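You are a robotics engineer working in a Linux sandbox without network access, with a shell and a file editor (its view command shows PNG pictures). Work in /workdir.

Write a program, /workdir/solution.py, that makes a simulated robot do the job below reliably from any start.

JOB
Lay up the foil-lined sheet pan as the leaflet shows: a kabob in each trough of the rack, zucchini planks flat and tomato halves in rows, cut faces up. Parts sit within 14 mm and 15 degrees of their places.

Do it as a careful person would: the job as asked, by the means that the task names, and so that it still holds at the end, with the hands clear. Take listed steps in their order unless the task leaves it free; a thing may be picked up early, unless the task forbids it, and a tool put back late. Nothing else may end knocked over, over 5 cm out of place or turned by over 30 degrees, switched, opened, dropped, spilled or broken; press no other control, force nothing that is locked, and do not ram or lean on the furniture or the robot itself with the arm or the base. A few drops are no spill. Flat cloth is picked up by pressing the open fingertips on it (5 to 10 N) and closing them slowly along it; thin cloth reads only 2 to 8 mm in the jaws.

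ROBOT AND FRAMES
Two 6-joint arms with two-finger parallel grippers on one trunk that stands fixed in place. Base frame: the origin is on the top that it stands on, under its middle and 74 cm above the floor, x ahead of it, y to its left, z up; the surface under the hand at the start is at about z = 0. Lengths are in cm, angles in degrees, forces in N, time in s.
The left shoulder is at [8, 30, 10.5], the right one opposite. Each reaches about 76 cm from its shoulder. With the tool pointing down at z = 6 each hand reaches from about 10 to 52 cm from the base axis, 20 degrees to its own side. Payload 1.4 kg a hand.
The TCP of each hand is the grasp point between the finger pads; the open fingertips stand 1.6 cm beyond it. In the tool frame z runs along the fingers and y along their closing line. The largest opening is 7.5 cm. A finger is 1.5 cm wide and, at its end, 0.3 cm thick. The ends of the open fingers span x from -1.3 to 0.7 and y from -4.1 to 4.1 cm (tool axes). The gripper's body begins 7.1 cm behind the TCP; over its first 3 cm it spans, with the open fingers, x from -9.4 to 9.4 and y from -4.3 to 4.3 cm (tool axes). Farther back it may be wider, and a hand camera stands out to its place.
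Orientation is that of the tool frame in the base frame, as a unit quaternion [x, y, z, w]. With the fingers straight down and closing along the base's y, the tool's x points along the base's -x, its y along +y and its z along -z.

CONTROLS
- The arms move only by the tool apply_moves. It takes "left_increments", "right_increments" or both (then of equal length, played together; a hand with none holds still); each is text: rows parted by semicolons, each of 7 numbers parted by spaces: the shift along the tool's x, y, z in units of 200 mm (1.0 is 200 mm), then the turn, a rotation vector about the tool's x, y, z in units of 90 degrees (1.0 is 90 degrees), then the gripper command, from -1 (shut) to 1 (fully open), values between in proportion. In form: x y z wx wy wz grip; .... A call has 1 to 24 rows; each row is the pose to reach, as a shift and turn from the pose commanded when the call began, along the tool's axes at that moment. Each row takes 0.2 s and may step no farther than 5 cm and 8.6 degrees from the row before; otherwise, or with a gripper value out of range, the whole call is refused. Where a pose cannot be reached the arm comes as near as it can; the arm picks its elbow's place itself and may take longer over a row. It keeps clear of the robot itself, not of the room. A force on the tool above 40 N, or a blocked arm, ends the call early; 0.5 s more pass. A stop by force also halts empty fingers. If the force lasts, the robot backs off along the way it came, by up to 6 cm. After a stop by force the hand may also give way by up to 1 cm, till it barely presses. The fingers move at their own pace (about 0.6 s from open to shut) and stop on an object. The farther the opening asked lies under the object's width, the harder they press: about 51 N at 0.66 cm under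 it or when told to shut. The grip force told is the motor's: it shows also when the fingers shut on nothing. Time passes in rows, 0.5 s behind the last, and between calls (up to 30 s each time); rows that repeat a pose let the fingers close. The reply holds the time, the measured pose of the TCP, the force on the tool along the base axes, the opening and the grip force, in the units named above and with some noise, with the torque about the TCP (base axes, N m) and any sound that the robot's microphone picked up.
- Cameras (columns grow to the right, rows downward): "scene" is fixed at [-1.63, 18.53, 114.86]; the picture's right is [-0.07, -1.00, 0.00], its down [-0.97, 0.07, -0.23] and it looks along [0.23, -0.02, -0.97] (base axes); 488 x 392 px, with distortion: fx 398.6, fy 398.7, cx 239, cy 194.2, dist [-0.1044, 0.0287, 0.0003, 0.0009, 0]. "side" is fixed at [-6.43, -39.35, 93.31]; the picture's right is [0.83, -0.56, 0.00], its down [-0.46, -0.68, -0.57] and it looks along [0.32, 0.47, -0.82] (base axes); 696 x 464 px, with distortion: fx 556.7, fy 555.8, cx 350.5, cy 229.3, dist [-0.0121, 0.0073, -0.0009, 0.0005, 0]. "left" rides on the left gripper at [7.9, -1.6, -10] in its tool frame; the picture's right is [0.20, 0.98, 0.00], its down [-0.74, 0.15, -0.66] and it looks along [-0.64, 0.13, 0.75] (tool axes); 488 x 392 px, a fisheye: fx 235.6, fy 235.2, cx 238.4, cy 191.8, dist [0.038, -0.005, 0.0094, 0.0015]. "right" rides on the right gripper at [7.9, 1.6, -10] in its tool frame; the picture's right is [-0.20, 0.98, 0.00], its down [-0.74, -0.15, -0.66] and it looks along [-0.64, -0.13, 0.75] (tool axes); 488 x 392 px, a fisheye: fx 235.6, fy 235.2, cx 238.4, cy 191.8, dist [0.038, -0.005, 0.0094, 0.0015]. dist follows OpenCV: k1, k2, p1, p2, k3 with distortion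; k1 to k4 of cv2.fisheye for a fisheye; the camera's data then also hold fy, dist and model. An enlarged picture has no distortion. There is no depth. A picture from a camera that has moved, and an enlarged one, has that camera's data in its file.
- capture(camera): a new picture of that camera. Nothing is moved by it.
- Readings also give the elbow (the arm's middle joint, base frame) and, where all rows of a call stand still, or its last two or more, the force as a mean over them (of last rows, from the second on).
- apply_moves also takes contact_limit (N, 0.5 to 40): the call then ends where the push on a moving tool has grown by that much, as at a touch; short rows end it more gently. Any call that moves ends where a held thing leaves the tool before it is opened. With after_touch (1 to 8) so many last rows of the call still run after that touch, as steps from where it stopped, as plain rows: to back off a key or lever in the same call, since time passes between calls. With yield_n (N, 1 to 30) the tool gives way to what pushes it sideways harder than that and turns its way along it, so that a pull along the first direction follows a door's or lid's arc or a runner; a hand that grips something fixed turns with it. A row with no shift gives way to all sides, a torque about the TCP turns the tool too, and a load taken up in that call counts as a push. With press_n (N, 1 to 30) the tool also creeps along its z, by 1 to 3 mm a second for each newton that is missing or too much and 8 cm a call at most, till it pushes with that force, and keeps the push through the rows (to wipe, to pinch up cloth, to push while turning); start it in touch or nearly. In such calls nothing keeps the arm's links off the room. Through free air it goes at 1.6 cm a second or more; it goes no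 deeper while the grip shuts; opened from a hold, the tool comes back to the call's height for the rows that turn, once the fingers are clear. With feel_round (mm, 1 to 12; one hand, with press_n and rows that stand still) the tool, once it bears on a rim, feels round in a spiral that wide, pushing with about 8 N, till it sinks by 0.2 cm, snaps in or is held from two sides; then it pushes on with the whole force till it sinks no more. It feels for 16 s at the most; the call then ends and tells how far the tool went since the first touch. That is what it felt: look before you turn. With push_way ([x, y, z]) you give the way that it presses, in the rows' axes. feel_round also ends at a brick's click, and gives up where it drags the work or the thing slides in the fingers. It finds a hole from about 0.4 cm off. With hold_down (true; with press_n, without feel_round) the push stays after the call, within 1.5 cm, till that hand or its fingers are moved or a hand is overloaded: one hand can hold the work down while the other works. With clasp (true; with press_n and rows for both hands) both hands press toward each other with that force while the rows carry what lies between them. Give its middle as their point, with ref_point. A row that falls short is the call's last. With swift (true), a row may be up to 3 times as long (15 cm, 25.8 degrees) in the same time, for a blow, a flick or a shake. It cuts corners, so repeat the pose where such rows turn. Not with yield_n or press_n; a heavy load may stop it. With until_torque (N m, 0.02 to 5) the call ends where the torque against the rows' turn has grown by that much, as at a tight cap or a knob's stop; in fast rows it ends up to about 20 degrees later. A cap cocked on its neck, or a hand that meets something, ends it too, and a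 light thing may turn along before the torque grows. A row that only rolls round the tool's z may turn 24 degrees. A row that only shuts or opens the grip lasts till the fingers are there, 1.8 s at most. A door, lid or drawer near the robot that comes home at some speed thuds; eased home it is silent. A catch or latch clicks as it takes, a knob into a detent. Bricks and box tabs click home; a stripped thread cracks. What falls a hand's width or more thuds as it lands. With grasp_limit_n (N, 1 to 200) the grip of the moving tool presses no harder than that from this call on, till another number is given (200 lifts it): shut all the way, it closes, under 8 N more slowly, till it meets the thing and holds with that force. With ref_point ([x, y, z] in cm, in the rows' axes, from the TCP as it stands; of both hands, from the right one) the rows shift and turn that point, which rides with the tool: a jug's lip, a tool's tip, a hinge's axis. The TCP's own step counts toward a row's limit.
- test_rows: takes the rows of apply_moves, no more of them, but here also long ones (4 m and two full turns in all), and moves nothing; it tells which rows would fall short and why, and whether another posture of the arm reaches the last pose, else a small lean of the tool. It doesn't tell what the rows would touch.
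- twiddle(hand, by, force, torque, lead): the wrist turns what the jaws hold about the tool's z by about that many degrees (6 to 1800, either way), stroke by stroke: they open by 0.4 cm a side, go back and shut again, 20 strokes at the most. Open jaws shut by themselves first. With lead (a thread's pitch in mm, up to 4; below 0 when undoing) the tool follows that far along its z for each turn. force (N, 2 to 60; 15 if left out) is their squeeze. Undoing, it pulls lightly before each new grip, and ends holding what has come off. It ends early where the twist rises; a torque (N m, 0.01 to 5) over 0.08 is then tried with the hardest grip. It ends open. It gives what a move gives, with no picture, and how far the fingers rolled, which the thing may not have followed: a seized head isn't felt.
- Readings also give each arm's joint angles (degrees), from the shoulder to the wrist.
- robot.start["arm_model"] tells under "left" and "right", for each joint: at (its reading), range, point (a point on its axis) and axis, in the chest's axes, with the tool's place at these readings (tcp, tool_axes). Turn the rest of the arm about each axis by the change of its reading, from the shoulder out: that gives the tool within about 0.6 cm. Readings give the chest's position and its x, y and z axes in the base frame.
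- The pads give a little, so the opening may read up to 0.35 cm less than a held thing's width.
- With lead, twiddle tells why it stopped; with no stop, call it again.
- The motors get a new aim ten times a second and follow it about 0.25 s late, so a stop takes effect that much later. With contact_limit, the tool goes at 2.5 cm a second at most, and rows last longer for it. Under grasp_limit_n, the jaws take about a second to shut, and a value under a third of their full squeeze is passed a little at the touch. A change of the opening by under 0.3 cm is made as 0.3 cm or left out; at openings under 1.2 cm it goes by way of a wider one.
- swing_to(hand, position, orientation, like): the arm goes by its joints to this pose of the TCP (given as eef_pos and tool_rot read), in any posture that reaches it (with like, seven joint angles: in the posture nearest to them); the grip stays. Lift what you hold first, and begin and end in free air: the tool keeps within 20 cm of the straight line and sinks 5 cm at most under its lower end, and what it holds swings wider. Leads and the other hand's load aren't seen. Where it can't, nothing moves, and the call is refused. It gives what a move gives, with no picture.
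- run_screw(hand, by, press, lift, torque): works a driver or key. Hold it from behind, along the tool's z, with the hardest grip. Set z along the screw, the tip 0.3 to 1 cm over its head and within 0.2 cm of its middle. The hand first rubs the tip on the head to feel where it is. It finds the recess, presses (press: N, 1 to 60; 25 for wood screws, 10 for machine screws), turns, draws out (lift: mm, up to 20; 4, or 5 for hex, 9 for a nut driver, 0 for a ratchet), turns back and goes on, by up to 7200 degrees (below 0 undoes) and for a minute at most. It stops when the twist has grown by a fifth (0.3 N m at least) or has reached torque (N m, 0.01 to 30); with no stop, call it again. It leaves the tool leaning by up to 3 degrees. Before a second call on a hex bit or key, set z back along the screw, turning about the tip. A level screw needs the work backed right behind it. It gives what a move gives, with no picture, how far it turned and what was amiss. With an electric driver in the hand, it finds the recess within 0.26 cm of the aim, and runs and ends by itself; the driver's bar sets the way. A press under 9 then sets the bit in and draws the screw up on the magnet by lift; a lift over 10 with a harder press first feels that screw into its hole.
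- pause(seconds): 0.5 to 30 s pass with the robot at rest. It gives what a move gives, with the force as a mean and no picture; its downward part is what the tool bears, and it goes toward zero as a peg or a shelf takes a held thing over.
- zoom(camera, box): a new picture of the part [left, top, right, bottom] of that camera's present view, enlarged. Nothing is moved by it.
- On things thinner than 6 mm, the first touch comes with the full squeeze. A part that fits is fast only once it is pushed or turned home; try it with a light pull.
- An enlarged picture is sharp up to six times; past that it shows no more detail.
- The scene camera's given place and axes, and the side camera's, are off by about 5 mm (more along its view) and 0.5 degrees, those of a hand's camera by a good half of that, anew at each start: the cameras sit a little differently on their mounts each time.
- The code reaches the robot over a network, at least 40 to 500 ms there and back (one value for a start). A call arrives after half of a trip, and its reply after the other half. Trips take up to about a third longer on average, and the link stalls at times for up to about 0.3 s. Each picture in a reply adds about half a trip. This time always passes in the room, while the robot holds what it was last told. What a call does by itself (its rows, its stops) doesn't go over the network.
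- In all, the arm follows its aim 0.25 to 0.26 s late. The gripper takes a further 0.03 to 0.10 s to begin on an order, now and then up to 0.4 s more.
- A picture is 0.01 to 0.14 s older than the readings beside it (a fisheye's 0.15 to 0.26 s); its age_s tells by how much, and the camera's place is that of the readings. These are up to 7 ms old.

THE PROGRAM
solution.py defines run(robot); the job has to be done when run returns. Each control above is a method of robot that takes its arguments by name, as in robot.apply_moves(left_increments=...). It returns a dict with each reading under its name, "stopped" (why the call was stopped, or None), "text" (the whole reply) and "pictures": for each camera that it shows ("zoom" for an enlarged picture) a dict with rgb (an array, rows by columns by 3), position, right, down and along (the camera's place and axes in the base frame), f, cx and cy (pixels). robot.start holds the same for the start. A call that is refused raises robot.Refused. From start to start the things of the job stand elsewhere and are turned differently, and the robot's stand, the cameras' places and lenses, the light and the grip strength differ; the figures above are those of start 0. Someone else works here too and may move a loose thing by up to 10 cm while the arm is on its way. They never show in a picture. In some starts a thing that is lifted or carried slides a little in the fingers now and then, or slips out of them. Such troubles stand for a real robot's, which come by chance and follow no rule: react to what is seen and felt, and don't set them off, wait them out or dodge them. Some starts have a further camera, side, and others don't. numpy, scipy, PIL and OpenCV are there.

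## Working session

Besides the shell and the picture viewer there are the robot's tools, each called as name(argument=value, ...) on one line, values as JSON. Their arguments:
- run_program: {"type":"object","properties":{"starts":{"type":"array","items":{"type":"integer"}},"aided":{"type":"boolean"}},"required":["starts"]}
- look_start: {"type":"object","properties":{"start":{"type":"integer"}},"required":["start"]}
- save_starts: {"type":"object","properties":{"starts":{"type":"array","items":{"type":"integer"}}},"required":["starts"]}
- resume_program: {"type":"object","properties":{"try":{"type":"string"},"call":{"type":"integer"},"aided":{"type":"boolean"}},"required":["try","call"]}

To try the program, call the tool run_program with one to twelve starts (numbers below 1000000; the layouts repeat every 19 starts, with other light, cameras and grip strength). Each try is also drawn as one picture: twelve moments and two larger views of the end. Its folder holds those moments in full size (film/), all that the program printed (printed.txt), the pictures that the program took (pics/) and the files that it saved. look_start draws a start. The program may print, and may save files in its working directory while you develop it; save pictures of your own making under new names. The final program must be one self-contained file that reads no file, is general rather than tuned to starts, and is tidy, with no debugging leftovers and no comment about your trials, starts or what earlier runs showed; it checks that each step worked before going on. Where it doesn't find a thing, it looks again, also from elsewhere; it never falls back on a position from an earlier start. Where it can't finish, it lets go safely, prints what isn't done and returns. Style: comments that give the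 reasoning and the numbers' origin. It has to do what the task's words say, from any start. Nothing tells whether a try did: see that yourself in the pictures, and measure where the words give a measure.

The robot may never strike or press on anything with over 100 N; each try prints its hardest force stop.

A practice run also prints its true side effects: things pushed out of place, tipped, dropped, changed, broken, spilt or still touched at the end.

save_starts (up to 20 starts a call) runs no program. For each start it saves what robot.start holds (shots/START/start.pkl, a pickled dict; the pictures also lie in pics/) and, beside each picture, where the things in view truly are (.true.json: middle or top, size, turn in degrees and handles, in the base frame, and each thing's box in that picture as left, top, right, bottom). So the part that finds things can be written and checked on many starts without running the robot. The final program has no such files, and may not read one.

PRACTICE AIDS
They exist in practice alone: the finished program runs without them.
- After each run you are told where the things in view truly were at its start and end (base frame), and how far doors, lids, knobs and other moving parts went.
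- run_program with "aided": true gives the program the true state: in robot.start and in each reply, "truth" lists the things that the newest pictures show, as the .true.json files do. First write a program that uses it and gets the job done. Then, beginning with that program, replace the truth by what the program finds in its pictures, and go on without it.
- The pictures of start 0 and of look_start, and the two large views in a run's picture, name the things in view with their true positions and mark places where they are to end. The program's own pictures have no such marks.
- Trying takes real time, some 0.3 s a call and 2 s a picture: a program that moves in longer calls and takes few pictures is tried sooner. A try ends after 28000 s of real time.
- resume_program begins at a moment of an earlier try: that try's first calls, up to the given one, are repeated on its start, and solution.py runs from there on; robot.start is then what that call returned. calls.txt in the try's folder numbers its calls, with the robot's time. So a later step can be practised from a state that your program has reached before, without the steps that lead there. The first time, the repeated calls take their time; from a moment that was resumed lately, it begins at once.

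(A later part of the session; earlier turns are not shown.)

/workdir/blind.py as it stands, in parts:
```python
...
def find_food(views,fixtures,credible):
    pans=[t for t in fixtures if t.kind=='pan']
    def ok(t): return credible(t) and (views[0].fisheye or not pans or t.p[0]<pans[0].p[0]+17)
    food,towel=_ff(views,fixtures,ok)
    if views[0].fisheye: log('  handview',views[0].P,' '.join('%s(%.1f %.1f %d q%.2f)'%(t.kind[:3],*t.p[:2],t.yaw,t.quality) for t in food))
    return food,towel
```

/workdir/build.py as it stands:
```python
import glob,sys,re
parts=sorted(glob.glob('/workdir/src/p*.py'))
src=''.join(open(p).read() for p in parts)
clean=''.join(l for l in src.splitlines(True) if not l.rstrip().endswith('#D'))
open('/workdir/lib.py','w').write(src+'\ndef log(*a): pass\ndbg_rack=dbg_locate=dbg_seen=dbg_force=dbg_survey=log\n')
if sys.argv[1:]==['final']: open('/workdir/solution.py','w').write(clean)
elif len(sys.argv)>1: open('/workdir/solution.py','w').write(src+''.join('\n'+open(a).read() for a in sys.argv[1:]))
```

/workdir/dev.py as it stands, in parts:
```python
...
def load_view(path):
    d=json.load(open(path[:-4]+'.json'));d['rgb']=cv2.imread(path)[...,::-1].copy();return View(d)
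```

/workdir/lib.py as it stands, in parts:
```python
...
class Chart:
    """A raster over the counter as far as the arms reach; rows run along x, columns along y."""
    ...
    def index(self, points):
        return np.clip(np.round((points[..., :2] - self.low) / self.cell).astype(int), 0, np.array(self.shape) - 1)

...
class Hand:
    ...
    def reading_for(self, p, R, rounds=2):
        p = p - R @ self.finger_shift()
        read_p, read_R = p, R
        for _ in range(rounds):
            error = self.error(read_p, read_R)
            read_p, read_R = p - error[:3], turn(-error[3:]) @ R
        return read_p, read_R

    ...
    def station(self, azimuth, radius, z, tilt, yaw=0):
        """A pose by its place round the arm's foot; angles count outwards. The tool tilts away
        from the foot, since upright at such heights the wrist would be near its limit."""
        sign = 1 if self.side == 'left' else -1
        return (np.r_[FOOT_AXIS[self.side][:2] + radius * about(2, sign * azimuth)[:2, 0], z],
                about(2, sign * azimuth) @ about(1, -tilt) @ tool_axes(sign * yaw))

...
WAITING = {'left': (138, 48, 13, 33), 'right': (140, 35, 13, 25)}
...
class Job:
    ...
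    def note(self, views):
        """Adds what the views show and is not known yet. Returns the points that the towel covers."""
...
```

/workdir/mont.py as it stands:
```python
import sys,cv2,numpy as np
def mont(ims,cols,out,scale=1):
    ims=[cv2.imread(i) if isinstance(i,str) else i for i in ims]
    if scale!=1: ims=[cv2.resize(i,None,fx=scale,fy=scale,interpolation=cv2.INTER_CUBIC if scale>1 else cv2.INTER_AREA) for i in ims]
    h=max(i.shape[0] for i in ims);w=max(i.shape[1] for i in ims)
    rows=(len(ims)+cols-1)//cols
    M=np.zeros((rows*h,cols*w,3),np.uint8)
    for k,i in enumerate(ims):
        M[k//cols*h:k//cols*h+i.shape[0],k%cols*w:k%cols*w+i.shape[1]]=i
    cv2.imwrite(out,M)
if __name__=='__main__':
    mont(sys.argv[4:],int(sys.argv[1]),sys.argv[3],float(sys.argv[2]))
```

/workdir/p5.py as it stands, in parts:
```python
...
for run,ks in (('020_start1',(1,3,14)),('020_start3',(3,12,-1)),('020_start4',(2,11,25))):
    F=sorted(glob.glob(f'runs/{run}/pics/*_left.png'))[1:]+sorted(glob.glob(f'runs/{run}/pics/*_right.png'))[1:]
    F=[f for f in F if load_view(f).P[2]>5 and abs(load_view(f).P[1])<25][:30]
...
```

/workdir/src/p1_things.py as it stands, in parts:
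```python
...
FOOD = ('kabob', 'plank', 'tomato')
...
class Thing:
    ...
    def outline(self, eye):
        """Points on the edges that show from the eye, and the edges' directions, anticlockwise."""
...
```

run_program(starts=[1000,1001,1002,1003,1004,1005,1006,1007,1008,1009])

```text
start 1000: the program ran to its end; ended at 863 s after 475 calls; force stops 0; side effects: none; picture: runs/065_start1000/film.png
truly, at the start (base frame, cm): foil-lined sheet pan middle [40.2, 15.3, 1.2], turned 3.0 degrees; kabob rack middle [30.2, 46.9, 1.7], turned -4.0 degrees; shaped beef kabob middle [61.6, 50.8, 1.5], turned 126.0 degrees; zucchini plank middle [28.0, -15.1, 1.3], turned -83.0 degrees; shaped beef kabob middle [44.1, 48.5, 1.9], turned -6.0 degrees; zucchini plank middle [34.6, -13.9, 1.3], turned -90.0 degrees; shaped beef kabob middle [56.0, 39.1, 1.7], turned 164.0 degrees; zucchini plank middle [41.2, -14.4, 1.3], turned -85.0 degrees; shaped beef kabob middle [43.3, 37.7, 1.9], turned -6.0 degrees; zucchini plank middle [47.7, -13.2, 1.3], turned -92.0 degrees; tomato half middle [37.1, -25.8, 1.6], turned -40.0 degrees; tomato half middle [50.6, -26.8, 1.6], turned -78.0 degrees; tomato half middle [59.8, -17.6, 1.2], turned -157.0 degrees; meat platter middle [37.0, 46.3, 0.6], turned -94.0 degrees; vegetable platter middle [38.1, -18.8, 0.6], turned -87.0 degrees; checked tea towel middle [35.6, -49.0, 1.8], its own corners [[32.6, -41.0, 0.1], [26.8, -46.8, 1.8], [42.5, -59.5, 0.1], [49.5, -44.7, 0.1]], 33% lying open
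truly, at the end (base frame, cm): foil-lined sheet pan middle [40.2, 15.3, 1.2], turned 3.0 degrees; kabob rack middle [39.9, 23.6, 1.7], turned 92.0 degrees; shaped beef kabob middle [32.8, 23.1, 2.9], turned 92.0 degrees; zucchini plank middle [33.3, 11.1, 1.3], turned -87.0 degrees; shaped beef kabob middle [42.2, 23.6, 2.9], turned 92.0 degrees; zucchini plank middle [47.9, 11.9, 1.3], turned -88.0 degrees; shaped beef kabob middle [37.5, 23.4, 2.8], turned 92.0 degrees; zucchini plank middle [38.1, 11.7, 1.3], turned -86.0 degrees; shaped beef kabob middle [47.0, 23.7, 2.9], turned 93.0 degrees; zucchini plank middle [43.1, 11.5, 1.3], turned -87.0 degrees; tomato half middle [40.9, 3.6, 1.6], turned 94.0 degrees; tomato half middle [34.5, 3.1, 1.6], turned -68.0 degrees; tomato half middle [47.7, 3.8, 1.6], turned -145.0 degrees
The pan is laid up as the leaflet shows.

start 1001: the program ran to its end; ended at 817 s after 462 calls; force stops 0; side effects: none; picture: runs/065_start1001/film.png
truly, at the start (base frame, cm): foil-lined sheet pan middle [38.2, 17.8, 1.2], turned 2.0 degrees; kabob rack middle [25.0, 47.6, 1.8], turned 25.0 degrees; shaped beef kabob middle [47.1, 56.3, 1.9], turned 148.0 degrees; zucchini plank middle [17.8, 11.2, 0.9], turned 89.0 degrees; shaped beef kabob middle [61.5, 52.1, 1.5], turned 45.0 degrees; zucchini plank middle [36.1, -8.4, 1.3], turned -93.0 degrees; shaped beef kabob middle [36.9, 69.9, 1.5], turned 155.0 degrees; zucchini plank middle [46.9, -19.1, 1.3], turned 179.0 degrees; shaped beef kabob middle [48.3, 42.0, 1.9], turned -6.0 degrees; zucchini plank middle [49.3, -8.4, 1.3], turned -95.0 degrees; tomato half middle [16.2, 0.8, 1.2], turned -113.0 degrees; tomato half middle [27.4, -14.5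, 1.6], turned 56.0 degrees; tomato half middle [57.8, -12.7, 1.2], turned -11.0 degrees; checked tea towel middle [35.6, -44.0, 1.8], its own corners [[32.6, -36.0, 0.1], [26.8, -41.8, 1.8], [42.5, -54.5, 0.1], [49.5, -39.7, 0.1]], 33% lying open; vegetable platter middle [39.4, -13.5, 0.6], turned -90.0 degrees; meat platter middle [39.4, 49.5, 0.6], turned -90.0 degrees
truly, at the end (base frame, cm): foil-lined sheet pan middle [38.2, 17.8, 1.2], turned 2.0 degrees; kabob rack middle [38.0, 26.2, 1.7], turned 92.0 degrees; shaped beef kabob middle [40.3, 26.2, 2.9], turned 92.0 degrees; zucchini plank middle [45.9, 14.5, 1.3], turned -88.0 degrees; shaped beef kabob middle [30.9, 25.8, 2.9], turned -88.0 degrees; zucchini plank middle [41.0, 13.9, 1.3], turned -88.0 degrees; shaped beef kabob middle [35.5, 26.1, 2.9], turned 92.0 degrees; zucchini plank middle [36.1, 14.2, 1.3], turned -87.0 degrees; shaped beef kabob middle [45.1, 26.4, 2.9], turned 92.0 degrees; zucchini plank middle [31.2, 14.2, 1.3], turned -88.0 degrees; tomato half middle [45.2, 6.3, 1.6], turned 67.0 degrees; tomato half middle [38.7, 6.2, 1.6], turned -3.0 degrees; tomato half middle [32.6, 5.8, 1.6], turned -58.0 degrees
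The tomato needs another try: it is not where it was seen.
The pan is laid up as the leaflet shows.

start 1002: the program ran to its end; ended at 762 s after 456 calls; force stops 0; side effects: none; picture: runs/065_start1002/film.png
truly, at the start (base frame, cm): foil-lined sheet pan middle [37.6, 8.1, 1.2], turned 6.0 degrees; kabob rack middle [31.6, 39.2, 1.7], turned 1.0 degrees; shaped beef kabob middle [41.4, 62.8, 1.5], turned -58.0 degrees; zucchini plank middle [13.5, 1.7, 0.9], turned -101.0 degrees; shaped beef kabob middle [45.3, 42.1, 1.9], turned -1.0 degrees; zucchini plank middle [36.1, -18.4, 1.3], turned -93.0 degrees; shaped beef kabob middle [46.0, 36.7, 1.9], turned 3.0 degrees; zucchini plank middle [42.7, -19.2, 1.3], turned -88.0 degrees; shaped beef kabob middle [63.1, 39.7, 1.5], turned -120.0 degrees; zucchini plank middle [49.3, -18.4, 1.3], turned -95.0 degrees; tomato half middle [30.9, -29.5, 1.6], turned -90.0 degrees; tomato half middle [62.9, -20.8, 1.2], turned 15.0 degrees; tomato half middle [59.9, -36.0, 1.2], turned 34.0 degrees; vegetable platter middle [39.4, -23.5, 0.6], turned -90.0 degrees; meat platter middle [38.4, 39.3, 0.6], turned -89.0 degrees; checked tea towel middle [35.6, -54.0, 1.8], its own corners [[32.6, -46.0, 0.1], [26.8, -51.8, 1.8], [42.5, -64.5, 0.1], [49.5, -49.7, 0.1]], 33% lying open
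truly, at the end (base frame, cm): foil-lined sheet pan middle [37.6, 8.1, 1.2], turned 6.0 degrees; kabob rack middle [36.9, 16.3, 1.7], turned -84.0 degrees; shaped beef kabob middle [34.4, 16.1, 2.9], turned -84.0 degrees; zucchini plank middle [45.5, 5.2, 1.3], turned -84.0 degrees; shaped beef kabob middle [39.2, 16.5, 2.9], turned -84.0 degrees; zucchini plank middle [40.3, 4.6, 1.3], turned -83.0 degrees; shaped beef kabob middle [44.1, 17.0, 2.9], turned -84.0 degrees; zucchini plank middle [35.6, 4.2, 1.3], turned -83.0 degrees; shaped beef kabob middle [29.6, 15.7, 2.9], turned 96.0 degrees; zucchini plank middle [30.8, 3.7, 1.3], turned 97.0 degrees; tomato half middle [45.5, -2.8, 1.6], turned 54.0 degrees; tomato half middle [39.3, -3.7, 1.6], turned 4.0 degrees; tomato half middle [32.8, -4.3, 1.6], turned 34.0 degrees
The pan is laid up as the leaflet shows.

start 1003: the program ran to its end; ended at 911 s after 519 calls; force stops 0; side effects: none; picture: runs/065_start1003/film.png
truly, at the start (base frame, cm): foil-lined sheet pan middle [37.8, -1.9, 1.2], turned 1.0 degrees; kabob rack middle [32.2, 28.5, 1.7], turned 1.0 degrees; shaped beef kabob middle [46.3, 37.0, 1.9], turned 3.0 degrees; zucchini plank middle [8.6, -12.2, 0.9], turned 35.0 degrees; shaped beef kabob middle [45.8, 31.6, 1.9], turned -1.0 degrees; zucchini plank middle [31.2, -25.2, 1.3], turned -3.0 degrees; shaped beef kabob middle [46.5, 22.6, 1.9], turned -86.0 degrees; zucchini plank middle [61.6, -32.1, 0.9], turned -104.0 degrees; shaped beef kabob middle [59.2, 34.3, 1.5], turned -79.0 degrees; zucchini plank middle [49.3, -28.4, 1.3], turned -95.0 degrees; tomato half middle [30.9, -39.5, 1.6], turned -90.0 degrees; tomato half middle [40.0, -37.7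, 1.6], turned 113.0 degrees; tomato half middle [50.9, -42.0, 1.6], turned -63.0 degrees; meat platter middle [39.0, 28.7, 0.6], turned -89.0 degrees; vegetable platter middle [39.4, -33.5, 0.6], turned -90.0 degrees; checked tea towel middle [35.6, -64.0, 1.8], its own corners [[32.6, -56.0, 0.1], [26.8, -61.8, 1.8], [42.5, -74.5, 0.1], [49.5, -59.7, 0.1]], 33% lying open
truly, at the end (base frame, cm): foil-lined sheet pan middle [37.8, -1.9, 1.2], turned 1.0 degrees; kabob rack middle [37.7, 6.6, 1.7], turned -89.0 degrees; shaped beef kabob middle [35.3, 6.5, 2.9], turned -89.0 degrees; zucchini plank middle [45.3, -5.4, 1.3], turned 91.0 degrees; shaped beef kabob middle [40.1, 6.5, 2.8], turned -89.0 degrees; zucchini plank middle [35.4, -5.5, 1.3], turned 91.0 degrees; shaped beef kabob middle [44.9, 6.4, 2.9], turned 91.0 degrees; zucchini plank middle [30.5, -5.5, 1.3], turned 91.0 degrees; shaped beef kabob middle [30.5, 6.4, 2.9], turned 91.0 degrees; zucchini plank middle [40.4, -5.4, 1.3], turned -89.0 degrees; tomato half middle [38.0, -13.7, 1.6], turned -41.0 degrees; tomato half middle [44.6, -13.5, 1.6], turned 149.0 degrees; tomato half middle [31.5, -13.9, 1.6], turned -15.0 degrees
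The plank needs another try: the held thing left the tool.
The pan is laid up as the leaflet shows.

start 1004: the program ran to its end; ended at 821 s after 437 calls; force stops 0; side effects: none; picture: runs/065_start1004/film.png
truly, at the start (base frame, cm): foil-lined sheet pan middle [38.4, 6.4, 1.2], turned -3.0 degrees; kabob rack middle [30.3, 37.9, 1.7], turned 2.0 degrees; shaped beef kabob middle [34.0, 58.0, 1.5], turned 136.0 degrees; zucchini plank middle [13.0, -7.2, 0.9], turned -83.0 degrees; shaped beef kabob middle [44.8, 43.7, 1.9], turned 137.0 degrees; zucchini plank middle [32.7, -18.8, 1.3], turned 21.0 degrees; shaped beef kabob middle [58.7, 38.8, 1.5], turned -89.0 degrees; zucchini plank middle [42.7, -19.2, 1.3], turned -88.0 degrees; shaped beef kabob middle [44.3, 30.4, 1.9], turned 0.0 degrees; zucchini plank middle [49.3, -18.4, 1.3], turned -95.0 degrees; tomato half middle [29.7, -29.7, 1.6], turned 172.0 degrees; tomato half middle [39.4, -29.5, 1.6], turned -40.0 degrees; tomato half middle [67.7, -19.5, 1.2], turned 57.0 degrees; vegetable platter middle [39.4, -23.5, 0.6], turned -90.0 degrees; meat platter middle [37.1, 38.2, 0.6], turned -88.0 degrees; checked tea towel middle [35.6, -54.0, 1.8], its own corners [[32.6, -46.0, 0.1], [26.8, -51.8, 1.8], [42.5, -64.5, 0.1], [49.5, -49.7, 0.1]], 33% lying open
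truly, at the end (base frame, cm): foil-lined sheet pan middle [38.4, 6.4, 1.2], turned -3.0 degrees; kabob rack middle [38.7, 14.9, 1.7], turned 87.0 degrees; shaped beef kabob middle [36.3, 14.8, 2.8], turned -93.0 degrees; zucchini plank middle [36.0, 2.7, 1.3], turned -92.0 degrees; shaped beef kabob middle [41.1, 14.6, 2.8], turned 87.0 degrees; zucchini plank middle [40.8, 2.5, 1.3], turned 88.0 degrees; shaped beef kabob middle [31.4, 15.4, 2.9], turned 87.0 degrees; zucchini plank middle [45.9, 1.9, 1.3], turned -93.0 degrees; shaped beef kabob middle [45.8, 14.4, 2.9], turned 87.0 degrees; zucchini plank middle [31.1, 2.7, 1.3], turned -91.0 degrees; tomato half middle [37.9, -5.9, 1.6], turned 172.0 degrees; tomato half middle [44.5, -5.7, 1.6], turned 69.0 degrees; tomato half middle [31.8, -5.2, 1.6], turned 93.0 degrees
The pan is laid up as the leaflet shows.

start 1005: the program ran to its end; ended at 1047 s after 447 calls; force stops 0; side effects: none; picture: runs/065_start1005/film.png
truly, at the start (base frame, cm): foil-lined sheet pan middle [27.8, -2.9, 1.2], turned -4.0 degrees; kabob rack middle [20.1, 28.8, 1.7], turned 0.0 degrees; shaped beef kabob middle [34.4, 36.9, 1.9], turned 2.0 degrees; zucchini plank middle [22.8, -47.6, 0.9], turned -169.0 degrees; shaped beef kabob middle [33.8, 31.5, 1.9], turned -2.0 degrees; zucchini plank middle [26.1, -28.4, 1.3], turned -93.0 degrees; shaped beef kabob middle [25.8, 46.0, 1.5], turned -155.0 degrees; zucchini plank middle [32.7, -29.2, 1.3], turned -88.0 degrees; shaped beef kabob middle [33.9, 20.7, 1.9], turned -2.0 degrees; zucchini plank middle [39.3, -28.4, 1.3], turned -95.0 degrees; tomato half middle [-2.1, -16.3, 1.2], turned -170.0 degrees; tomato half middle [52.8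, -31.3, 1.2], turned -137.0 degrees; tomato half middle [40.4, -47.2, 1.2], turned -157.0 degrees; vegetable platter middle [29.4, -33.5, 0.6], turned -90.0 degrees; meat platter middle [26.9, 28.8, 0.6], turned -90.0 degrees; leaflet middle [54.7, 1.7, 13.3], turned -86.0 degrees
truly, at the end (base frame, cm): foil-lined sheet pan middle [27.8, -2.9, 1.2], turned -4.0 degrees; kabob rack middle [28.8, 5.7, 1.7], turned -95.0 degrees; shaped beef kabob middle [26.4, 5.9, 2.9], turned -95.0 degrees; zucchini plank middle [13.8, -56.1, 0.9], turned -155.0 degrees; shaped beef kabob middle [31.2, 5.5, 2.8], turned -95.0 degrees; zucchini plank middle [20.7, -28.0, 1.3], turned -97.0 degrees; shaped beef kabob middle [21.7, 6.2, 2.9], turned 85.0 degrees; zucchini plank middle [32.7, -29.2, 1.3], turned -88.0 degrees; shaped beef kabob middle [36.1, 5.2, 2.9], turned -95.0 degrees; zucchini plank middle [39.3, -28.4, 1.3], turned -95.0 degrees; tomato half middle [-2.1, -16.3, 1.2], turned -170.0 degrees; tomato half middle [52.8, -31.3, 1.2], turned -137.0 degrees; tomato half middle [40.4, -47.2, 1.2], turned -157.0 degrees
Not in place: 4 x plank, 3 x tomato

start 1006: the program ran to its end; ended at 759 s after 458 calls; force stops 0; side effects: none; picture: runs/065_start1006/film.png
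truly, at the start (base frame, cm): foil-lined sheet pan middle [32.4, 18.0, 1.2], turned 0.0 degrees; kabob rack middle [26.5, 48.2, 1.7], turned 2.0 degrees; shaped beef kabob middle [31.1, 64.4, 1.5], turned -9.0 degrees; zucchini plank middle [21.9, -9.2, 1.3], turned -82.0 degrees; shaped beef kabob middle [40.1, 51.3, 1.9], turned 0.0 degrees; zucchini plank middle [28.4, -7.9, 1.3], turned -89.0 degrees; shaped beef kabob middle [40.9, 46.0, 1.9], turned 4.0 degrees; zucchini plank middle [35.1, -8.1, 1.3], turned -84.0 degrees; shaped beef kabob middle [40.7, 70.9, 1.5], turned 104.0 degrees; zucchini plank middle [41.6, -6.8, 1.3], turned -91.0 degrees; tomato half middle [24.1, -19.3, 1.6], turned -86.0 degrees; tomato half middle [32.9, -20.6, 1.6], turned -14.0 degrees; tomato half middle [29.3, -27.8, 1.2], turned -93.0 degrees; meat platter middle [33.3, 48.4, 0.6], turned -88.0 degrees; checked tea towel middle [30.6, -44.0, 1.8], its own corners [[27.6, -36.0, 0.1], [21.8, -41.8, 1.8], [37.5, -54.5, 0.1], [44.5, -39.7, 0.1]], 33% lying open; vegetable platter middle [32.1, -12.7, 0.6], turned -86.0 degrees
truly, at the end (base frame, cm): foil-lined sheet pan middle [32.4, 18.0, 1.2], turned 0.0 degrees; kabob rack middle [32.7, 26.6, 1.7], turned 90.0 degrees; shaped beef kabob middle [30.3, 26.7, 2.9], turned 90.0 degrees; zucchini plank middle [30.3, 14.1, 1.3], turned -90.0 degrees; shaped beef kabob middle [35.2, 26.5, 2.9], turned 90.0 degrees; zucchini plank middle [40.0, 14.1, 1.3], turned -90.0 degrees; shaped beef kabob middle [40.0, 26.9, 2.9], turned 90.0 degrees; zucchini plank middle [35.2, 14.1, 1.3], turned -90.0 degrees; shaped beef kabob middle [25.4, 26.4, 2.9], turned 90.0 degrees; zucchini plank middle [25.3, 14.2, 1.3], turned -89.0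 degrees; tomato half middle [32.5, 6.0, 1.6], turned -49.0 degrees; tomato half middle [39.2, 6.0, 1.6], turned 8.0 degrees; tomato half middle [26.2, 5.9, 1.6], turned -45.0 degrees
The tomato needs another try: it is not where it was seen.
The pan is laid up as the leaflet shows.

start 1007: the program ran to its end; ended at 800 s after 476 calls; force stops 0; side effects: none; picture: runs/065_start1007/film.png
truly, at the start (base frame, cm): foil-lined sheet pan middle [25.8, 19.0, 1.2], turned 1.0 degrees; kabob rack middle [16.2, 51.0, 1.8], turned -18.0 degrees; shaped beef kabob middle [35.1, 54.4, 1.9], turned -154.0 degrees; zucchini plank middle [17.4, -9.9, 1.3], turned -81.0 degrees; shaped beef kabob middle [51.0, 64.3, 1.5], turned -27.0 degrees; zucchini plank middle [23.9, -8.5, 1.3], turned -88.0 degrees; shaped beef kabob middle [48.6, 43.6, 1.8], turned 17.0 degrees; zucchini plank middle [30.6, -8.7, 1.3], turned -83.0 degrees; shaped beef kabob middle [33.2, 45.3, 1.9], turned 152.0 degrees; zucchini plank middle [37.1, -7.3, 1.3], turned -90.0 degrees; tomato half middle [18.7, -19.8, 1.6], turned 52.0 degrees; tomato half middle [53.8, -11.7, 1.2], turned -72.0 degrees; tomato half middle [34.1, -20.8, 1.6], turned -160.0 degrees; leaflet middle [56.2, 17.5, 13.3], turned -90.0 degrees; checked tea towel middle [25.6, -44.0, 1.8], its own corners [[22.6, -36.0, 0.1], [16.8, -41.8, 1.8], [32.5, -54.5, 0.1], [39.5, -39.7, 0.1]], 33% lying open; vegetable platter middle [27.7, -13.3, 0.6], turned -85.0 degrees
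truly, at the end (base frame, cm): foil-lined sheet pan middle [25.8, 19.0, 1.2], turned 1.0 degrees; kabob rack middle [25.9, 27.9, 1.7], turned -89.0 degrees; shaped beef kabob middle [28.3, 28.0, 2.8], turned -89.0 degrees; zucchini plank middle [23.5, 15.4, 1.3], turned -89.0 degrees; shaped beef kabob middle [18.7, 28.0, 2.9], turned 91.0 degrees; zucchini plank middle [33.4, 15.3, 1.3], turned -90.0 degrees; shaped beef kabob middle [23.4, 27.9, 2.9], turned 91.0 degrees; zucchini plank middle [28.4, 15.3, 1.3], turned -89.0 degrees; shaped beef kabob middle [33.0, 28.2, 2.9], turned -89.0 degrees; zucchini plank middle [18.7, 15.2, 1.3], turned -89.0 degrees; tomato half middle [25.8, 6.9, 1.6], turned 64.0 degrees; tomato half middle [19.9, 7.2, 1.6], turned -49.0 degrees; tomato half middle [32.5, 7.4, 1.6], turned 78.0 degrees
The kabob needs another try: the held thing left the tool.
The pan is laid up as the leaflet shows.

start 1008: the program ran to its end; ended at 716 s after 442 calls; force stops 0; side effects: none; picture: runs/065_start1008/film.png
truly, at the start (base frame, cm): foil-lined sheet pan middle [33.9, 7.5, 1.2], turned -3.0 degrees; kabob rack middle [26.8, 38.0, 1.7], turned 3.0 degrees; shaped beef kabob middle [39.3, 42.5, 1.9], turned -177.0 degrees; zucchini plank middle [24.5, -19.2, 1.3], turned -86.0 degrees; shaped beef kabob middle [32.7, 53.8, 1.6], turned -177.0 degrees; zucchini plank middle [31.1, -18.4, 1.3], turned -93.0 degrees; shaped beef kabob middle [59.2, 43.8, 1.5], turned -25.0 degrees; zucchini plank middle [37.7, -19.2, 1.3], turned -88.0 degrees; shaped beef kabob middle [40.9, 30.7, 1.9], turned 1.0 degrees; zucchini plank middle [44.3, -18.4, 1.3], turned -95.0 degrees; tomato half middle [25.9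, -29.5, 1.6], turned -90.0 degrees; tomato half middle [34.0, -31.1, 1.6], turned -57.0 degrees; tomato half middle [58.1, -23.7, 1.2], turned -121.0 degrees; vegetable platter middle [34.4, -23.5, 0.6], turned -90.0 degrees; meat platter middle [33.6, 38.4, 0.6], turned -87.0 degrees; checked tea towel middle [30.6, -54.0, 1.8], its own corners [[27.6, -46.0, 0.1], [21.8, -51.8, 1.8], [37.5, -64.5, 0.1], [44.5, -49.7, 0.1]], 33% lying open
truly, at the end (base frame, cm): foil-lined sheet pan middle [33.9, 7.5, 1.2], turned -3.0 degrees; kabob rack middle [34.2, 15.9, 1.7], turned 88.0 degrees; shaped beef kabob middle [36.6, 15.7, 2.9], turned -92.0 degrees; zucchini plank middle [31.5, 3.8, 1.3], turned -92.0 degrees; shaped beef kabob middle [31.8, 16.0, 2.8], turned 88.0 degrees; zucchini plank middle [36.5, 3.6, 1.3], turned -92.0 degrees; shaped beef kabob middle [27.0, 16.0, 2.8], turned -92.0 degrees; zucchini plank middle [41.3, 3.0, 1.3], turned -92.0 degrees; shaped beef kabob middle [41.3, 15.5, 2.9], turned 88.0 degrees; zucchini plank middle [26.6, 3.9, 1.3], turned -93.0 degrees; tomato half middle [33.3, -4.7, 1.6], turned -89.0 degrees; tomato half middle [40.0, -5.0, 1.6], turned -68.0 degrees; tomato half middle [27.3, -4.1, 1.6], turned -120.0 degrees
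The pan is laid up as the leaflet shows.

start 1009: the program ran to its end; ended at 856 s after 484 calls; force stops 0; side effects: none; picture: runs/065_start1009/film.png
truly, at the start (base frame, cm): foil-lined sheet pan middle [35.3, 8.7, 1.2], turned -6.0 degrees; kabob rack middle [24.4, 39.6, 1.8], turned -22.0 degrees; shaped beef kabob middle [40.6, 59.0, 1.5], turned 118.0 degrees; zucchini plank middle [19.4, -15.9, 0.9], turned 38.0 degrees; shaped beef kabob middle [68.8, 40.6, 1.5], turned -89.0 degrees; zucchini plank middle [31.5, -14.0, 1.3], turned 2.0 degrees; shaped beef kabob middle [47.3, 42.7, 1.9], turned 124.0 degrees; zucchini plank middle [41.7, -17.7, 1.3], turned -89.0 degrees; shaped beef kabob middle [60.0, 34.3, 1.5], turned -22.0 degrees; zucchini plank middle [48.3, -17.0, 1.3], turned -96.0 degrees; tomato half middle [29.7, -27.9, 1.6], turned -91.0 degrees; tomato half middle [66.3, -26.8, 1.2], turned -56.0 degrees; tomato half middle [51.9, -39.1, 1.2], turned -70.0 degrees; vegetable platter middle [38.3, -21.9, 0.6], turned -91.0 degrees; meat platter middle [39.4, 39.5, 0.6], turned -90.0 degrees; checked tea towel middle [35.6, -54.0, 1.8], its own corners [[32.6, -46.0, 0.1], [26.8, -51.8, 1.8], [42.5, -64.5, 0.1], [49.5, -49.7, 0.1]], 33% lying open
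truly, at the end (base frame, cm): foil-lined sheet pan middle [35.3, 8.7, 1.2], turned -6.0 degrees; kabob rack middle [36.3, 17.2, 1.7], turned 85.0 degrees; shaped beef kabob middle [38.7, 16.9, 2.9], turned 85.0 degrees; zucchini plank middle [37.6, 4.6, 1.3], turned -95.0 degrees; shaped beef kabob middle [29.1, 17.9, 2.8], turned 85.0 degrees; zucchini plank middle [27.5, 5.7, 1.3], turned 85.0 degrees; shaped beef kabob middle [43.5, 16.4, 2.8], turned -95.0 degrees; zucchini plank middle [42.5, 3.9, 1.3], turned -95.0 degrees; shaped beef kabob middle [33.9, 17.4, 2.9], turned -95.0 degrees; zucchini plank middle [32.6, 4.9, 1.3], turned -95.0 degrees; tomato half middle [40.7, -3.9, 1.6], turned -7.0 degrees; tomato half middle [27.8, -2.6, 1.6], turned -176.0 degrees; tomato half middle [34.1, -3.2, 1.6], turned -105.0 degrees
The pan is laid up as the leaflet shows.
```

View /workdir/runs/065_start1005/film.png

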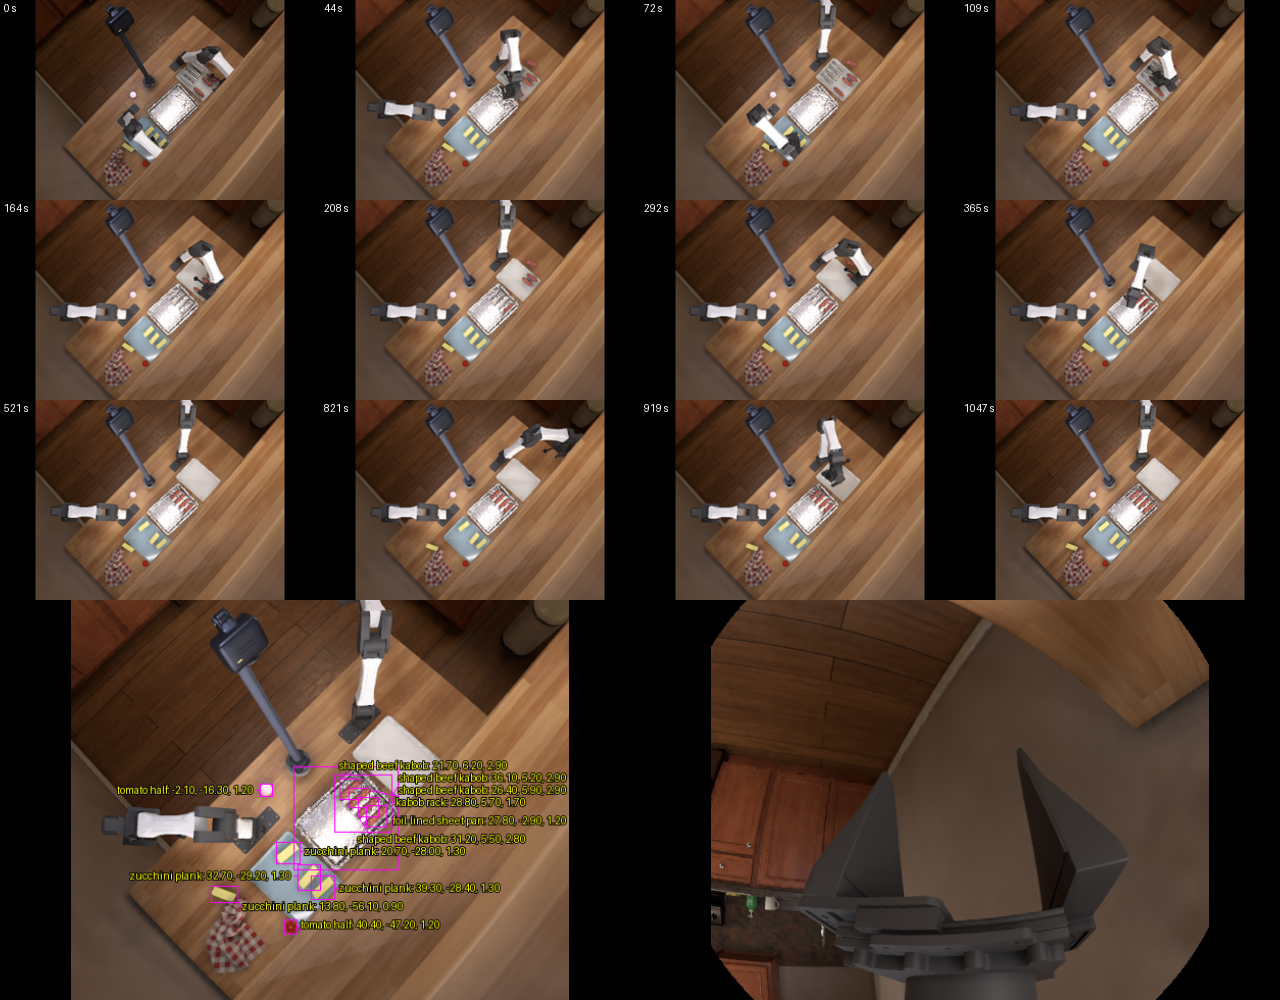

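```bash
cd /workdir; ls runs/065_start1005 runs/065_start1005/film; ls runs/065_start1005/pics | wc -l; ls runs/065_start1005/pics | head -20; cat runs/065_start1005/printed.txt; sed -n 195,260p runs/065_start1005/calls.txt | cut -c1-150
```

```text
runs/065_start1005:
calls.txt
film
film.png
pics
printed.txt
solution.py

runs/065_start1005/film:
00_0s.png
01_44s.png
02_72s.png
03_109s.png
04_164s.png
05_208s.png
06_292s.png
07_365s.png
08_521s.png
09_821s.png
10_919s.png
11_1047s.png
346
000_left.json
000_left.png
000_right.json
000_right.png
000_scene.json
000_scene.png
000_side.json
000_side.png
007_zoom.json
007_zoom.png
008_zoom.json
008_zoom.png
009_zoom.json
009_zoom.png
010_zoom.json
010_zoom.png
011_zoom.json
011_zoom.png
012_zoom.json
012_zoom.png
Not in place: 4 x plank, 3 x tomato
195 360.8 s apply_moves
196 361.0 s zoom
197 361.6 s capture
198 362.9 s apply_moves
199 364.6 s apply_moves
200 365.7 s apply_moves
201 366.9 s apply_moves
202 368.0 s apply_moves
203 369.1 s apply_moves
204 370.5 s apply_moves
205 376.1 s apply_moves
206 381.6 s apply_moves
207 383.4 s apply_moves
208 384.5 s apply_moves
209 384.6 s zoom
210 384.9 s zoom
211 385.2 s zoom
212 385.4 s zoom
213 385.7 s zoom
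214 385.9 s zoom
215 386.6 s zoom
216 409.4 s test_rows
217 410.7 s apply_moves
218 416.3 s apply_moves
219 416.4 s capture
220 417.7 s apply_moves
221 419.2 s apply_moves
222 420.3 s apply_moves
223 421.5 s apply_moves
224 424.8 s apply_moves
225 425.8 s apply_moves
226 427.5 s apply_moves
227 432.7 s apply_moves
228 434.0 s apply_moves
229 434.1 s zoom
230 434.4 s zoom
231 434.6 s zoom
232 434.9 s zoom
233 435.1 s zoom
234 435.4 s zoom
235 436.0 s zoom
236 459.9 s test_rows
237 461.6 s apply_moves
238 467.2 s apply_moves
239 472.1 s apply_moves
240 472.2 s capture
241 473.5 s apply_moves
242 475.2 s apply_moves
243 476.2 s apply_moves
244 477.5 s apply_moves
245 478.6 s apply_moves
246 481.6 s apply_moves
247 482.7 s apply_moves
248 484.3 s apply_moves
249 490.0 s apply_moves
250 494.8 s apply_moves
251 496.1 s apply_moves
252 496.2 s zoom
253 496.5 s zoom
254 496.7 s zoom
255 497.1 s zoom
256 497.4 s zoom
257 497.6 s zoom
258 498.3 s zoom
259 521.4 s test_rows
260 522.6 s apply_moves
```

```bash
cd /workdir && cat s1.py; cat dev.py | head -60; cat runs/065_start1005/pics/209_zoom.json; python3 - <<'E'
from PIL import Image
ims=[Image.open(f'/workdir/runs/065_start1005/pics/{n}_zoom.png') for n in range(209,216)]
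w,h=ims[0].size;print(w,h)
M=Image.new('RGB',(w*3,h*3))
for i,im in enumerate(ims): M.paste(im,((i%3)*w,(i//3)*h))
M.save('/workdir/m.png')
E
```

```text
from dev import *
import sys
class FR:
    def __init__(s,st): s.start=st
    def test_rows(s,**k): return {}
def state(run,n,shot):
    REC=pickle.load(open(f'runs/{run}/rec.pkl','rb'))
    rec=[r for r in REC if r[0]<=n][-1]
    st=pickle.load(open(f'shots/{shot}/start.pkl','rb'));J=Job(FR(st))
    J.things=[Thing(*t) for t in rec[1]];J.towel=rec[2]
    for h,(c,fs) in zip(J.hands,rec[3]):
        h.causes=c;h.finger_shifts=[fs];h.p,h.R=h.reading_for(*h.station(*WAITING[h.side]))
    return J
if __name__=='__main__':
    J=state('058_start55',590,55)
    t=min(J.all('tomato'),key=lambda t:t.p[0]);print(t.p)
    rel=J.relief(t);rel0=J.relief()
    for h in J.hands:
      for tilt in (0,-10,10,18,-20,25,-30,31):
        line=''
        for yaw in range(-180,180,12):
            R=tool_axes(yaw,tilt,0);centre=t.p+[0,0,.8]-.1*R[:,0];p=centre-(TIP-1.2)*R[:,2]
            if max(h.strain(p,R),h.strain(p+back(R,4.5),R))==np.inf: c='.'
            elif rel.body_room(h.side,p,R,.5).min()<.4: c='b'
            elif rel.room(finger_points(6.6)@R.T+p,.2).min()<.08: c='f'
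            elif not route(h,h.pose(),(p+back(R,HOVER),R),rel0,6.6): c='r'
            else: c='O'
            line+=c
        print(h.side,'%4d'%tilt,line)
import pickle,glob,os,time
import lib
from lib import *
from mont import mont
np.set_printoptions(suppress=True,linewidth=170,precision=2)
def kind_of(n):
    for k in('tomato','plank','rack','kabob','platter','pan','leaflet','towel'):
        if k in n: return k
def true_things(T):
    out=[]
    for t in T:
        k=kind_of(t['name'])
        if k in(None,'towel'): continue
        R=about(2,t['yaw']);p=np.array(t['centre'],float)
        if k=='leaflet': R=about(2,t['yaw']+90);p=p-9*R[:,0];p[2]=0
        out.append(Thing(k,p,R))
    return out
def draw(view,things,im=None,col=(255,0,255)):
    im=view.rgb[...,::-1].copy() if im is None else im
    for t in things:
        for u in view.project(t.outline(view.P)[0]):
            if abs(u).max()<3000: cv2.circle(im,(int(u[0]*8),int(u[1]*8)),5,col,-1,cv2.LINE_AA,3)
    return im
import json
def load_view(path):
    d=json.load(open(path[:-4]+'.json'));d['rgb']=cv2.imread(path)[...,::-1].copy();return View(d)
{"position": [23.48, -17.74, 117.27], "right": [0.7335, 0.6797, 0.0], "down": [0.6728, -0.7261, -0.1417], "along": [-0.0963, 0.1039, -0.9899], "f": 569.6, "cx": 347.5, "cy": 67.6, "age_s": 0.081}488 392
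```

View /workdir/m.png

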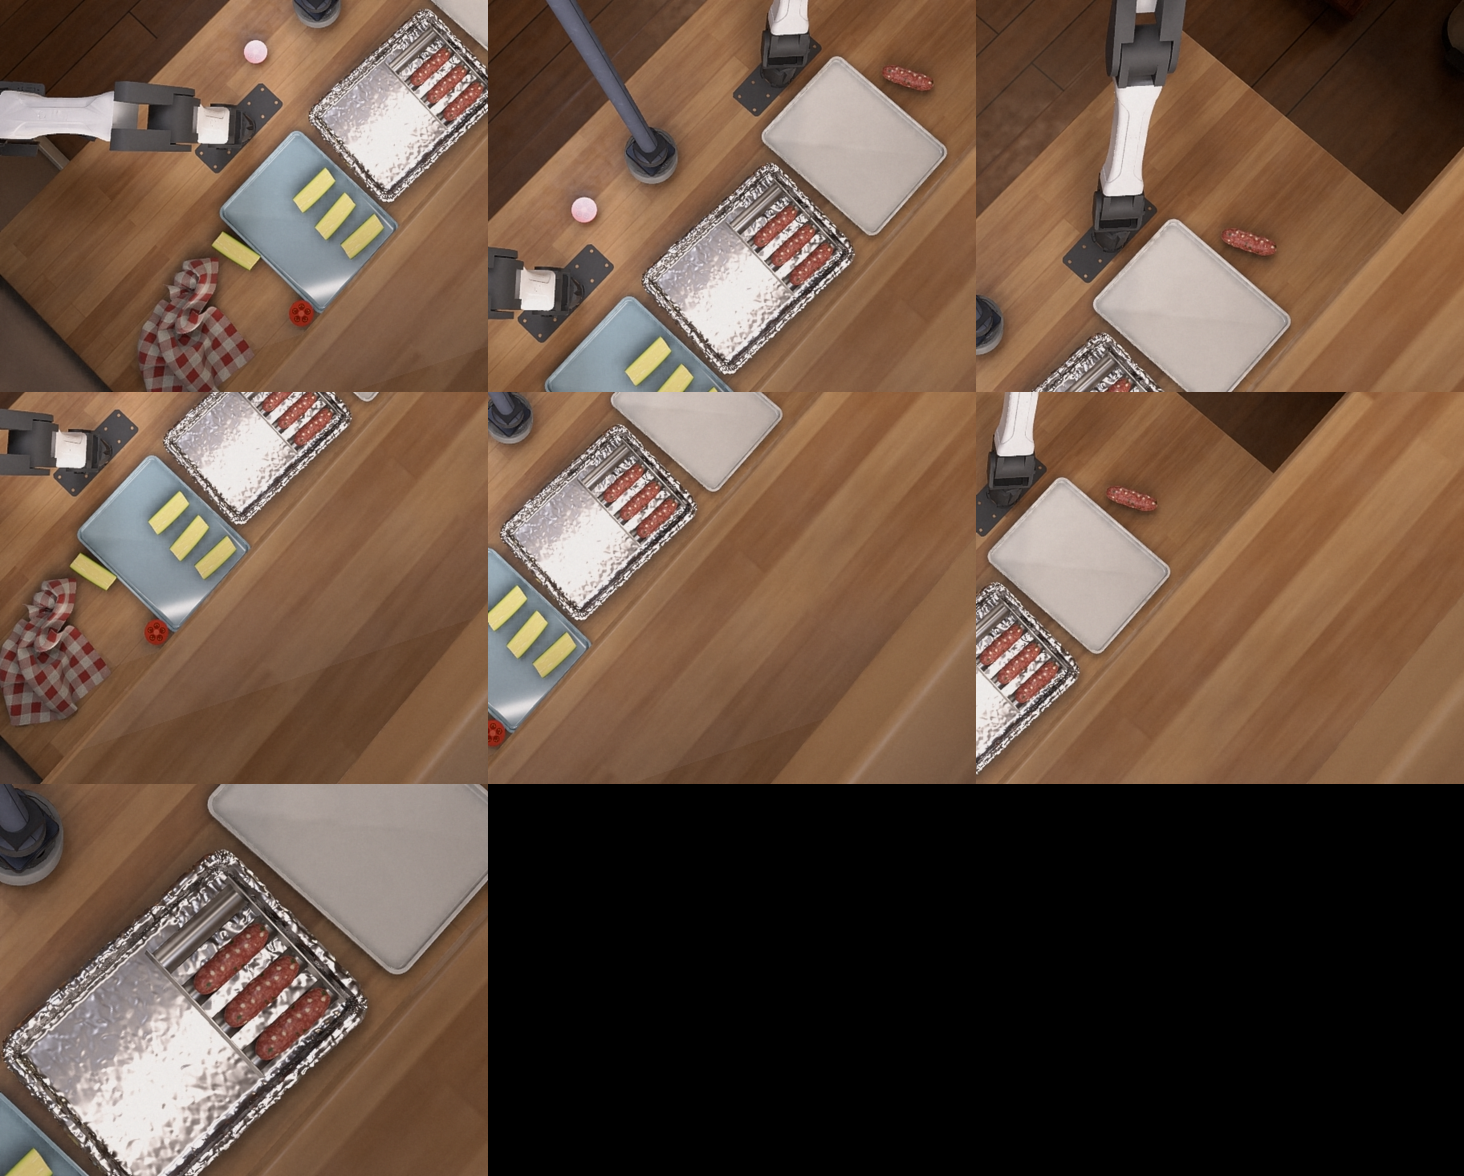

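```bash
cd /workdir && python3 build.py && head -16 runs/065_start1005/calls.txt; ls runs/065_start1005/pics/*.png | xargs -n1 basename | tr '\n' ' '
```

```text
1 5.5 s apply_moves
2 9.0 s apply_moves
3 14.9 s apply_moves
4 18.1 s apply_moves
5 18.3 s zoom
6 18.5 s zoom
7 18.8 s zoom
8 19.1 s zoom
9 19.3 s zoom
10 19.6 s zoom
11 23.0 s zoom
12 30.0 s apply_moves
13 33.6 s apply_moves
14 33.8 s capture
15 38.2 s apply_moves
16 38.4 s capture
000_left.png 000_right.png 000_scene.png 000_side.png 007_zoom.png 008_zoom.png 009_zoom.png 010_zoom.png 011_zoom.png 012_zoom.png 013_zoom.png 018_left.png 021_left.png 024_left.png 026_left.png 034_right.png 037_right.png 039_right.png 042_right.png 046_zoom.png 047_zoom.png 048_zoom.png 049_zoom.png 050_zoom.png 051_zoom.png 052_zoom.png 059_left.png 068_left.png 072_zoom.png 073_left.png 088_zoom.png 089_zoom.png 090_zoom.png 091_zoom.png 092_zoom.png 093_zoom.png 094_zoom.png 101_left.png 111_left.png 115_zoom.png 116_left.png 132_zoom.png 133_zoom.png 134_zoom.png 135_zoom.png 136_zoom.png 137_zoom.png 138_zoom.png 144_left.png 154_left.png 158_zoom.png 159_left.png 172_zoom.png 173_zoom.png 174_zoom.png 175_zoom.png 176_zoom.png 177_zoom.png 178_zoom.png 184_left.png 192_left.png 195_zoom.png 196_left.png 209_zoom.png 210_zoom.png 211_zoom.png 212_zoom.png 213_zoom.png 214_zoom.png 215_zoom.png 220_left.png 228_left.png 231_zoom.png 232_left.png 246_zoom.png 247_zoom.png 248_zoom.png 249_zoom.png 250_zoom.png 251_zoom.png 252_zoom.png 257_right.png 268_zoom.png 269_zoom.png 270_zoom.png 271_zoom.png 272_zoom.png 273_zoom.png 274_zoom.png 280_right.png 293_zoom.png 294_zoom.png 295_zoom.png 296_zoom.png 297_zoom.png 298_zoom.png 299_zoom.png 304_right.png 313_zoom.png 314_zoom.png 315_zoom.png 316_zoom.png 317_zoom.png 318_zoom.png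 319_zoom.png 324_right.png 333_zoom.png 334_zoom.png 335_zoom.png 336_zoom.png 337_zoom.png 338_zoom.png 339_zoom.png 344_right.png 355_zoom.png 356_zoom.png 357_zoom.png 358_zoom.png 359_zoom.png 360_zoom.png 361_zoom.png 366_right.png 376_zoom.png 377_zoom.png 378_zoom.png 379_zoom.png 380_zoom.png 381_zoom.png 382_zoom.png 388_right.png 398_zoom.png 399_zoom.png 400_zoom.png 401_zoom.png 402_zoom.png 403_zoom.png 404_zoom.png 410_right.png 424_zoom.png 425_zoom.png 426_zoom.png 427_zoom.png 428_zoom.png 429_zoom.png 430_zoom.png 437_zoom.png 438_zoom.png 439_zoom.png 440_zoom.png 441_zoom.png 442_zoom.png 445_zoom.png 446_zoom.png 447_zoom.png 448_zoom.png 449_zoom.png 450_zoom.png 454_left.png 456_left.png 464_left.png 470_left.png 472_left.png 474_left.png 476_left.png 478_left.png 483_right.png 485_right.png 487_right.png 490_right.png 492_right.png 494_right.png 496_right.png 498_right.png 
```

```bash
cd /workdir && cat > rp.py <<'E'
# replay a survey of a final run from its saved pictures
from dev import *
import sys
def load_pic(path):
    d=json.load(open(path[:-4]+'.json'));d['rgb']=cv2.imread(path)[...,::-1].copy();return d
class FR:
    class Refused(Exception): pass
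    def __init__(s,st): s.start=st;s.q=[]
    def test_rows(s,**k): return {}
    def zoom(s,**k): return {'pictures':{'zoom':load_pic(s.q[0])}}
def replay(run,n,J=None,shot=17):
    d=f'runs/{run}/pics/'
    if J is None:
        st=pickle.load(open(f'shots/{shot}/start.pkl','rb'));st['pictures']['scene']=load_pic(d+'000_scene.png')
        J=Job(FR(st))
        for h in J.hands: h.p,h.R=h.reading_for(*h.station(*WAITING[h.side]))
    views=[load_view(d+'%03d_zoom.png'%k) for k in range(n,n+6)]
    J.robot.q=[d+'%03d_zoom.png'%(n+6)]
    J.expected,J.things=J.things,[]
    J.towel=J.note(views)
    print(n,' '.join('%s(%.1f %.1f %d q%.2f)'%(t.kind[:3],*t.p[:2],t.yaw,t.quality) for t in sorted(J.things,key=lambda t:t.kind)),'towel',len(J.towel))
    return J,views
def mosaic(J,views,name='m.png'):
    ch=Chart(.2)
    for v in views:
        for i,c in enumerate('bgr'): v.maps[c]=v.rgb[...,2-i].astype(np.float32)
    m=ch.mosaic(views,'bgr',2)[0];im=np.dstack([m[c] for c in 'bgr']).astype(np.uint8)
    im[tuple(ch.index(J.towel[::7]).T)]=(255,255,0)
    for t in J.things:
        P=t.outline(J.scene.P)[0];r=P-J.scene.P;P=J.scene.P+r*((2-J.scene.P[2])/r[:,2:])
        im[tuple(ch.index(P).T)]=(255,0,255) if t.kind not in FOOD else (0,0,0) if t.kind=='plank' else (255,255,255)
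    cv2.imwrite(name,cv2.resize(im[::-1,::-1],None,fx=1.5,fy=1.5))
if __name__=='__main__':
    J=None
    for n in map(int,sys.argv[2:]): J,views=replay(sys.argv[1],n,J)
    mosaic(J,views)
E
python3 rp.py 065_start1005 7 46 209 246
```

```text
7 kab(23.9 45.2 22 q0.77) kab(31.8 31.0 -2 q0.77) kab(32.4 36.3 1 q0.77) kab(31.8 20.3 -2 q0.75) pan(25.9 -3.1 -4 q1.00) pla(24.0 -28.1 86 q0.92) pla(30.5 -28.9 91 q0.91) pla(37.0 -28.1 85 q0.91) pla(20.8 -47.1 10 q0.90) pla(24.9 28.2 89 q1.00) pla(26.9 -33.3 90 q1.00) rac(18.3 28.5 0 q1.00) tom(38.1 -46.8 0 q0.91) towel 3572
46 kab(23.9 45.2 22 q0.78) kab(31.8 31.0 -2 q0.78) kab(32.4 36.3 1 q0.77) kab(31.8 20.3 -2 q0.75) pan(25.9 -3.1 -4 q1.00) pla(24.0 -28.1 86 q0.92) pla(30.5 -28.9 91 q0.92) pla(37.0 -28.1 85 q0.91) pla(20.8 -47.1 10 q0.90) pla(24.9 28.2 89 q1.00) pla(26.9 -33.3 90 q1.00) rac(18.3 28.5 0 q1.00) tom(38.1 -46.8 0 q0.90) towel 3534
209 kab(24.5 5.8 85 q0.79) kab(29.2 5.4 85 q0.78) kab(23.9 45.2 22 q0.77) kab(34.0 5.2 84 q0.77) lea(32.4 -21.0 0 q1.00) pan(25.9 -3.1 -4 q1.00) pla(24.0 -28.2 86 q0.92) pla(20.8 -47.1 10 q0.90) pla(30.5 -28.9 91 q0.85) pla(25.0 28.2 89 q1.00) pla(26.9 -33.3 90 q1.00) rac(26.9 5.6 84 q1.00) tom(38.1 -46.8 0 q0.91) towel 3565
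246 kab(19.8 6.1 85 q0.80) kab(24.5 5.8 85 q0.79) kab(29.2 5.4 85 q0.78) kab(34.0 5.2 84 q0.77) lea(32.4 -21.0 0 q1.00) pan(25.9 -3.1 -4 q1.00) pla(24.0 -28.2 86 q0.92) pla(20.8 -47.1 10 q0.90) pla(30.5 -28.9 91 q0.85) pla(25.0 28.2 89 q1.00) pla(26.9 -33.3 90 q1.00) rac(26.9 5.6 85 q1.00) tom(38.1 -46.8 0 q0.91) towel 3597
```

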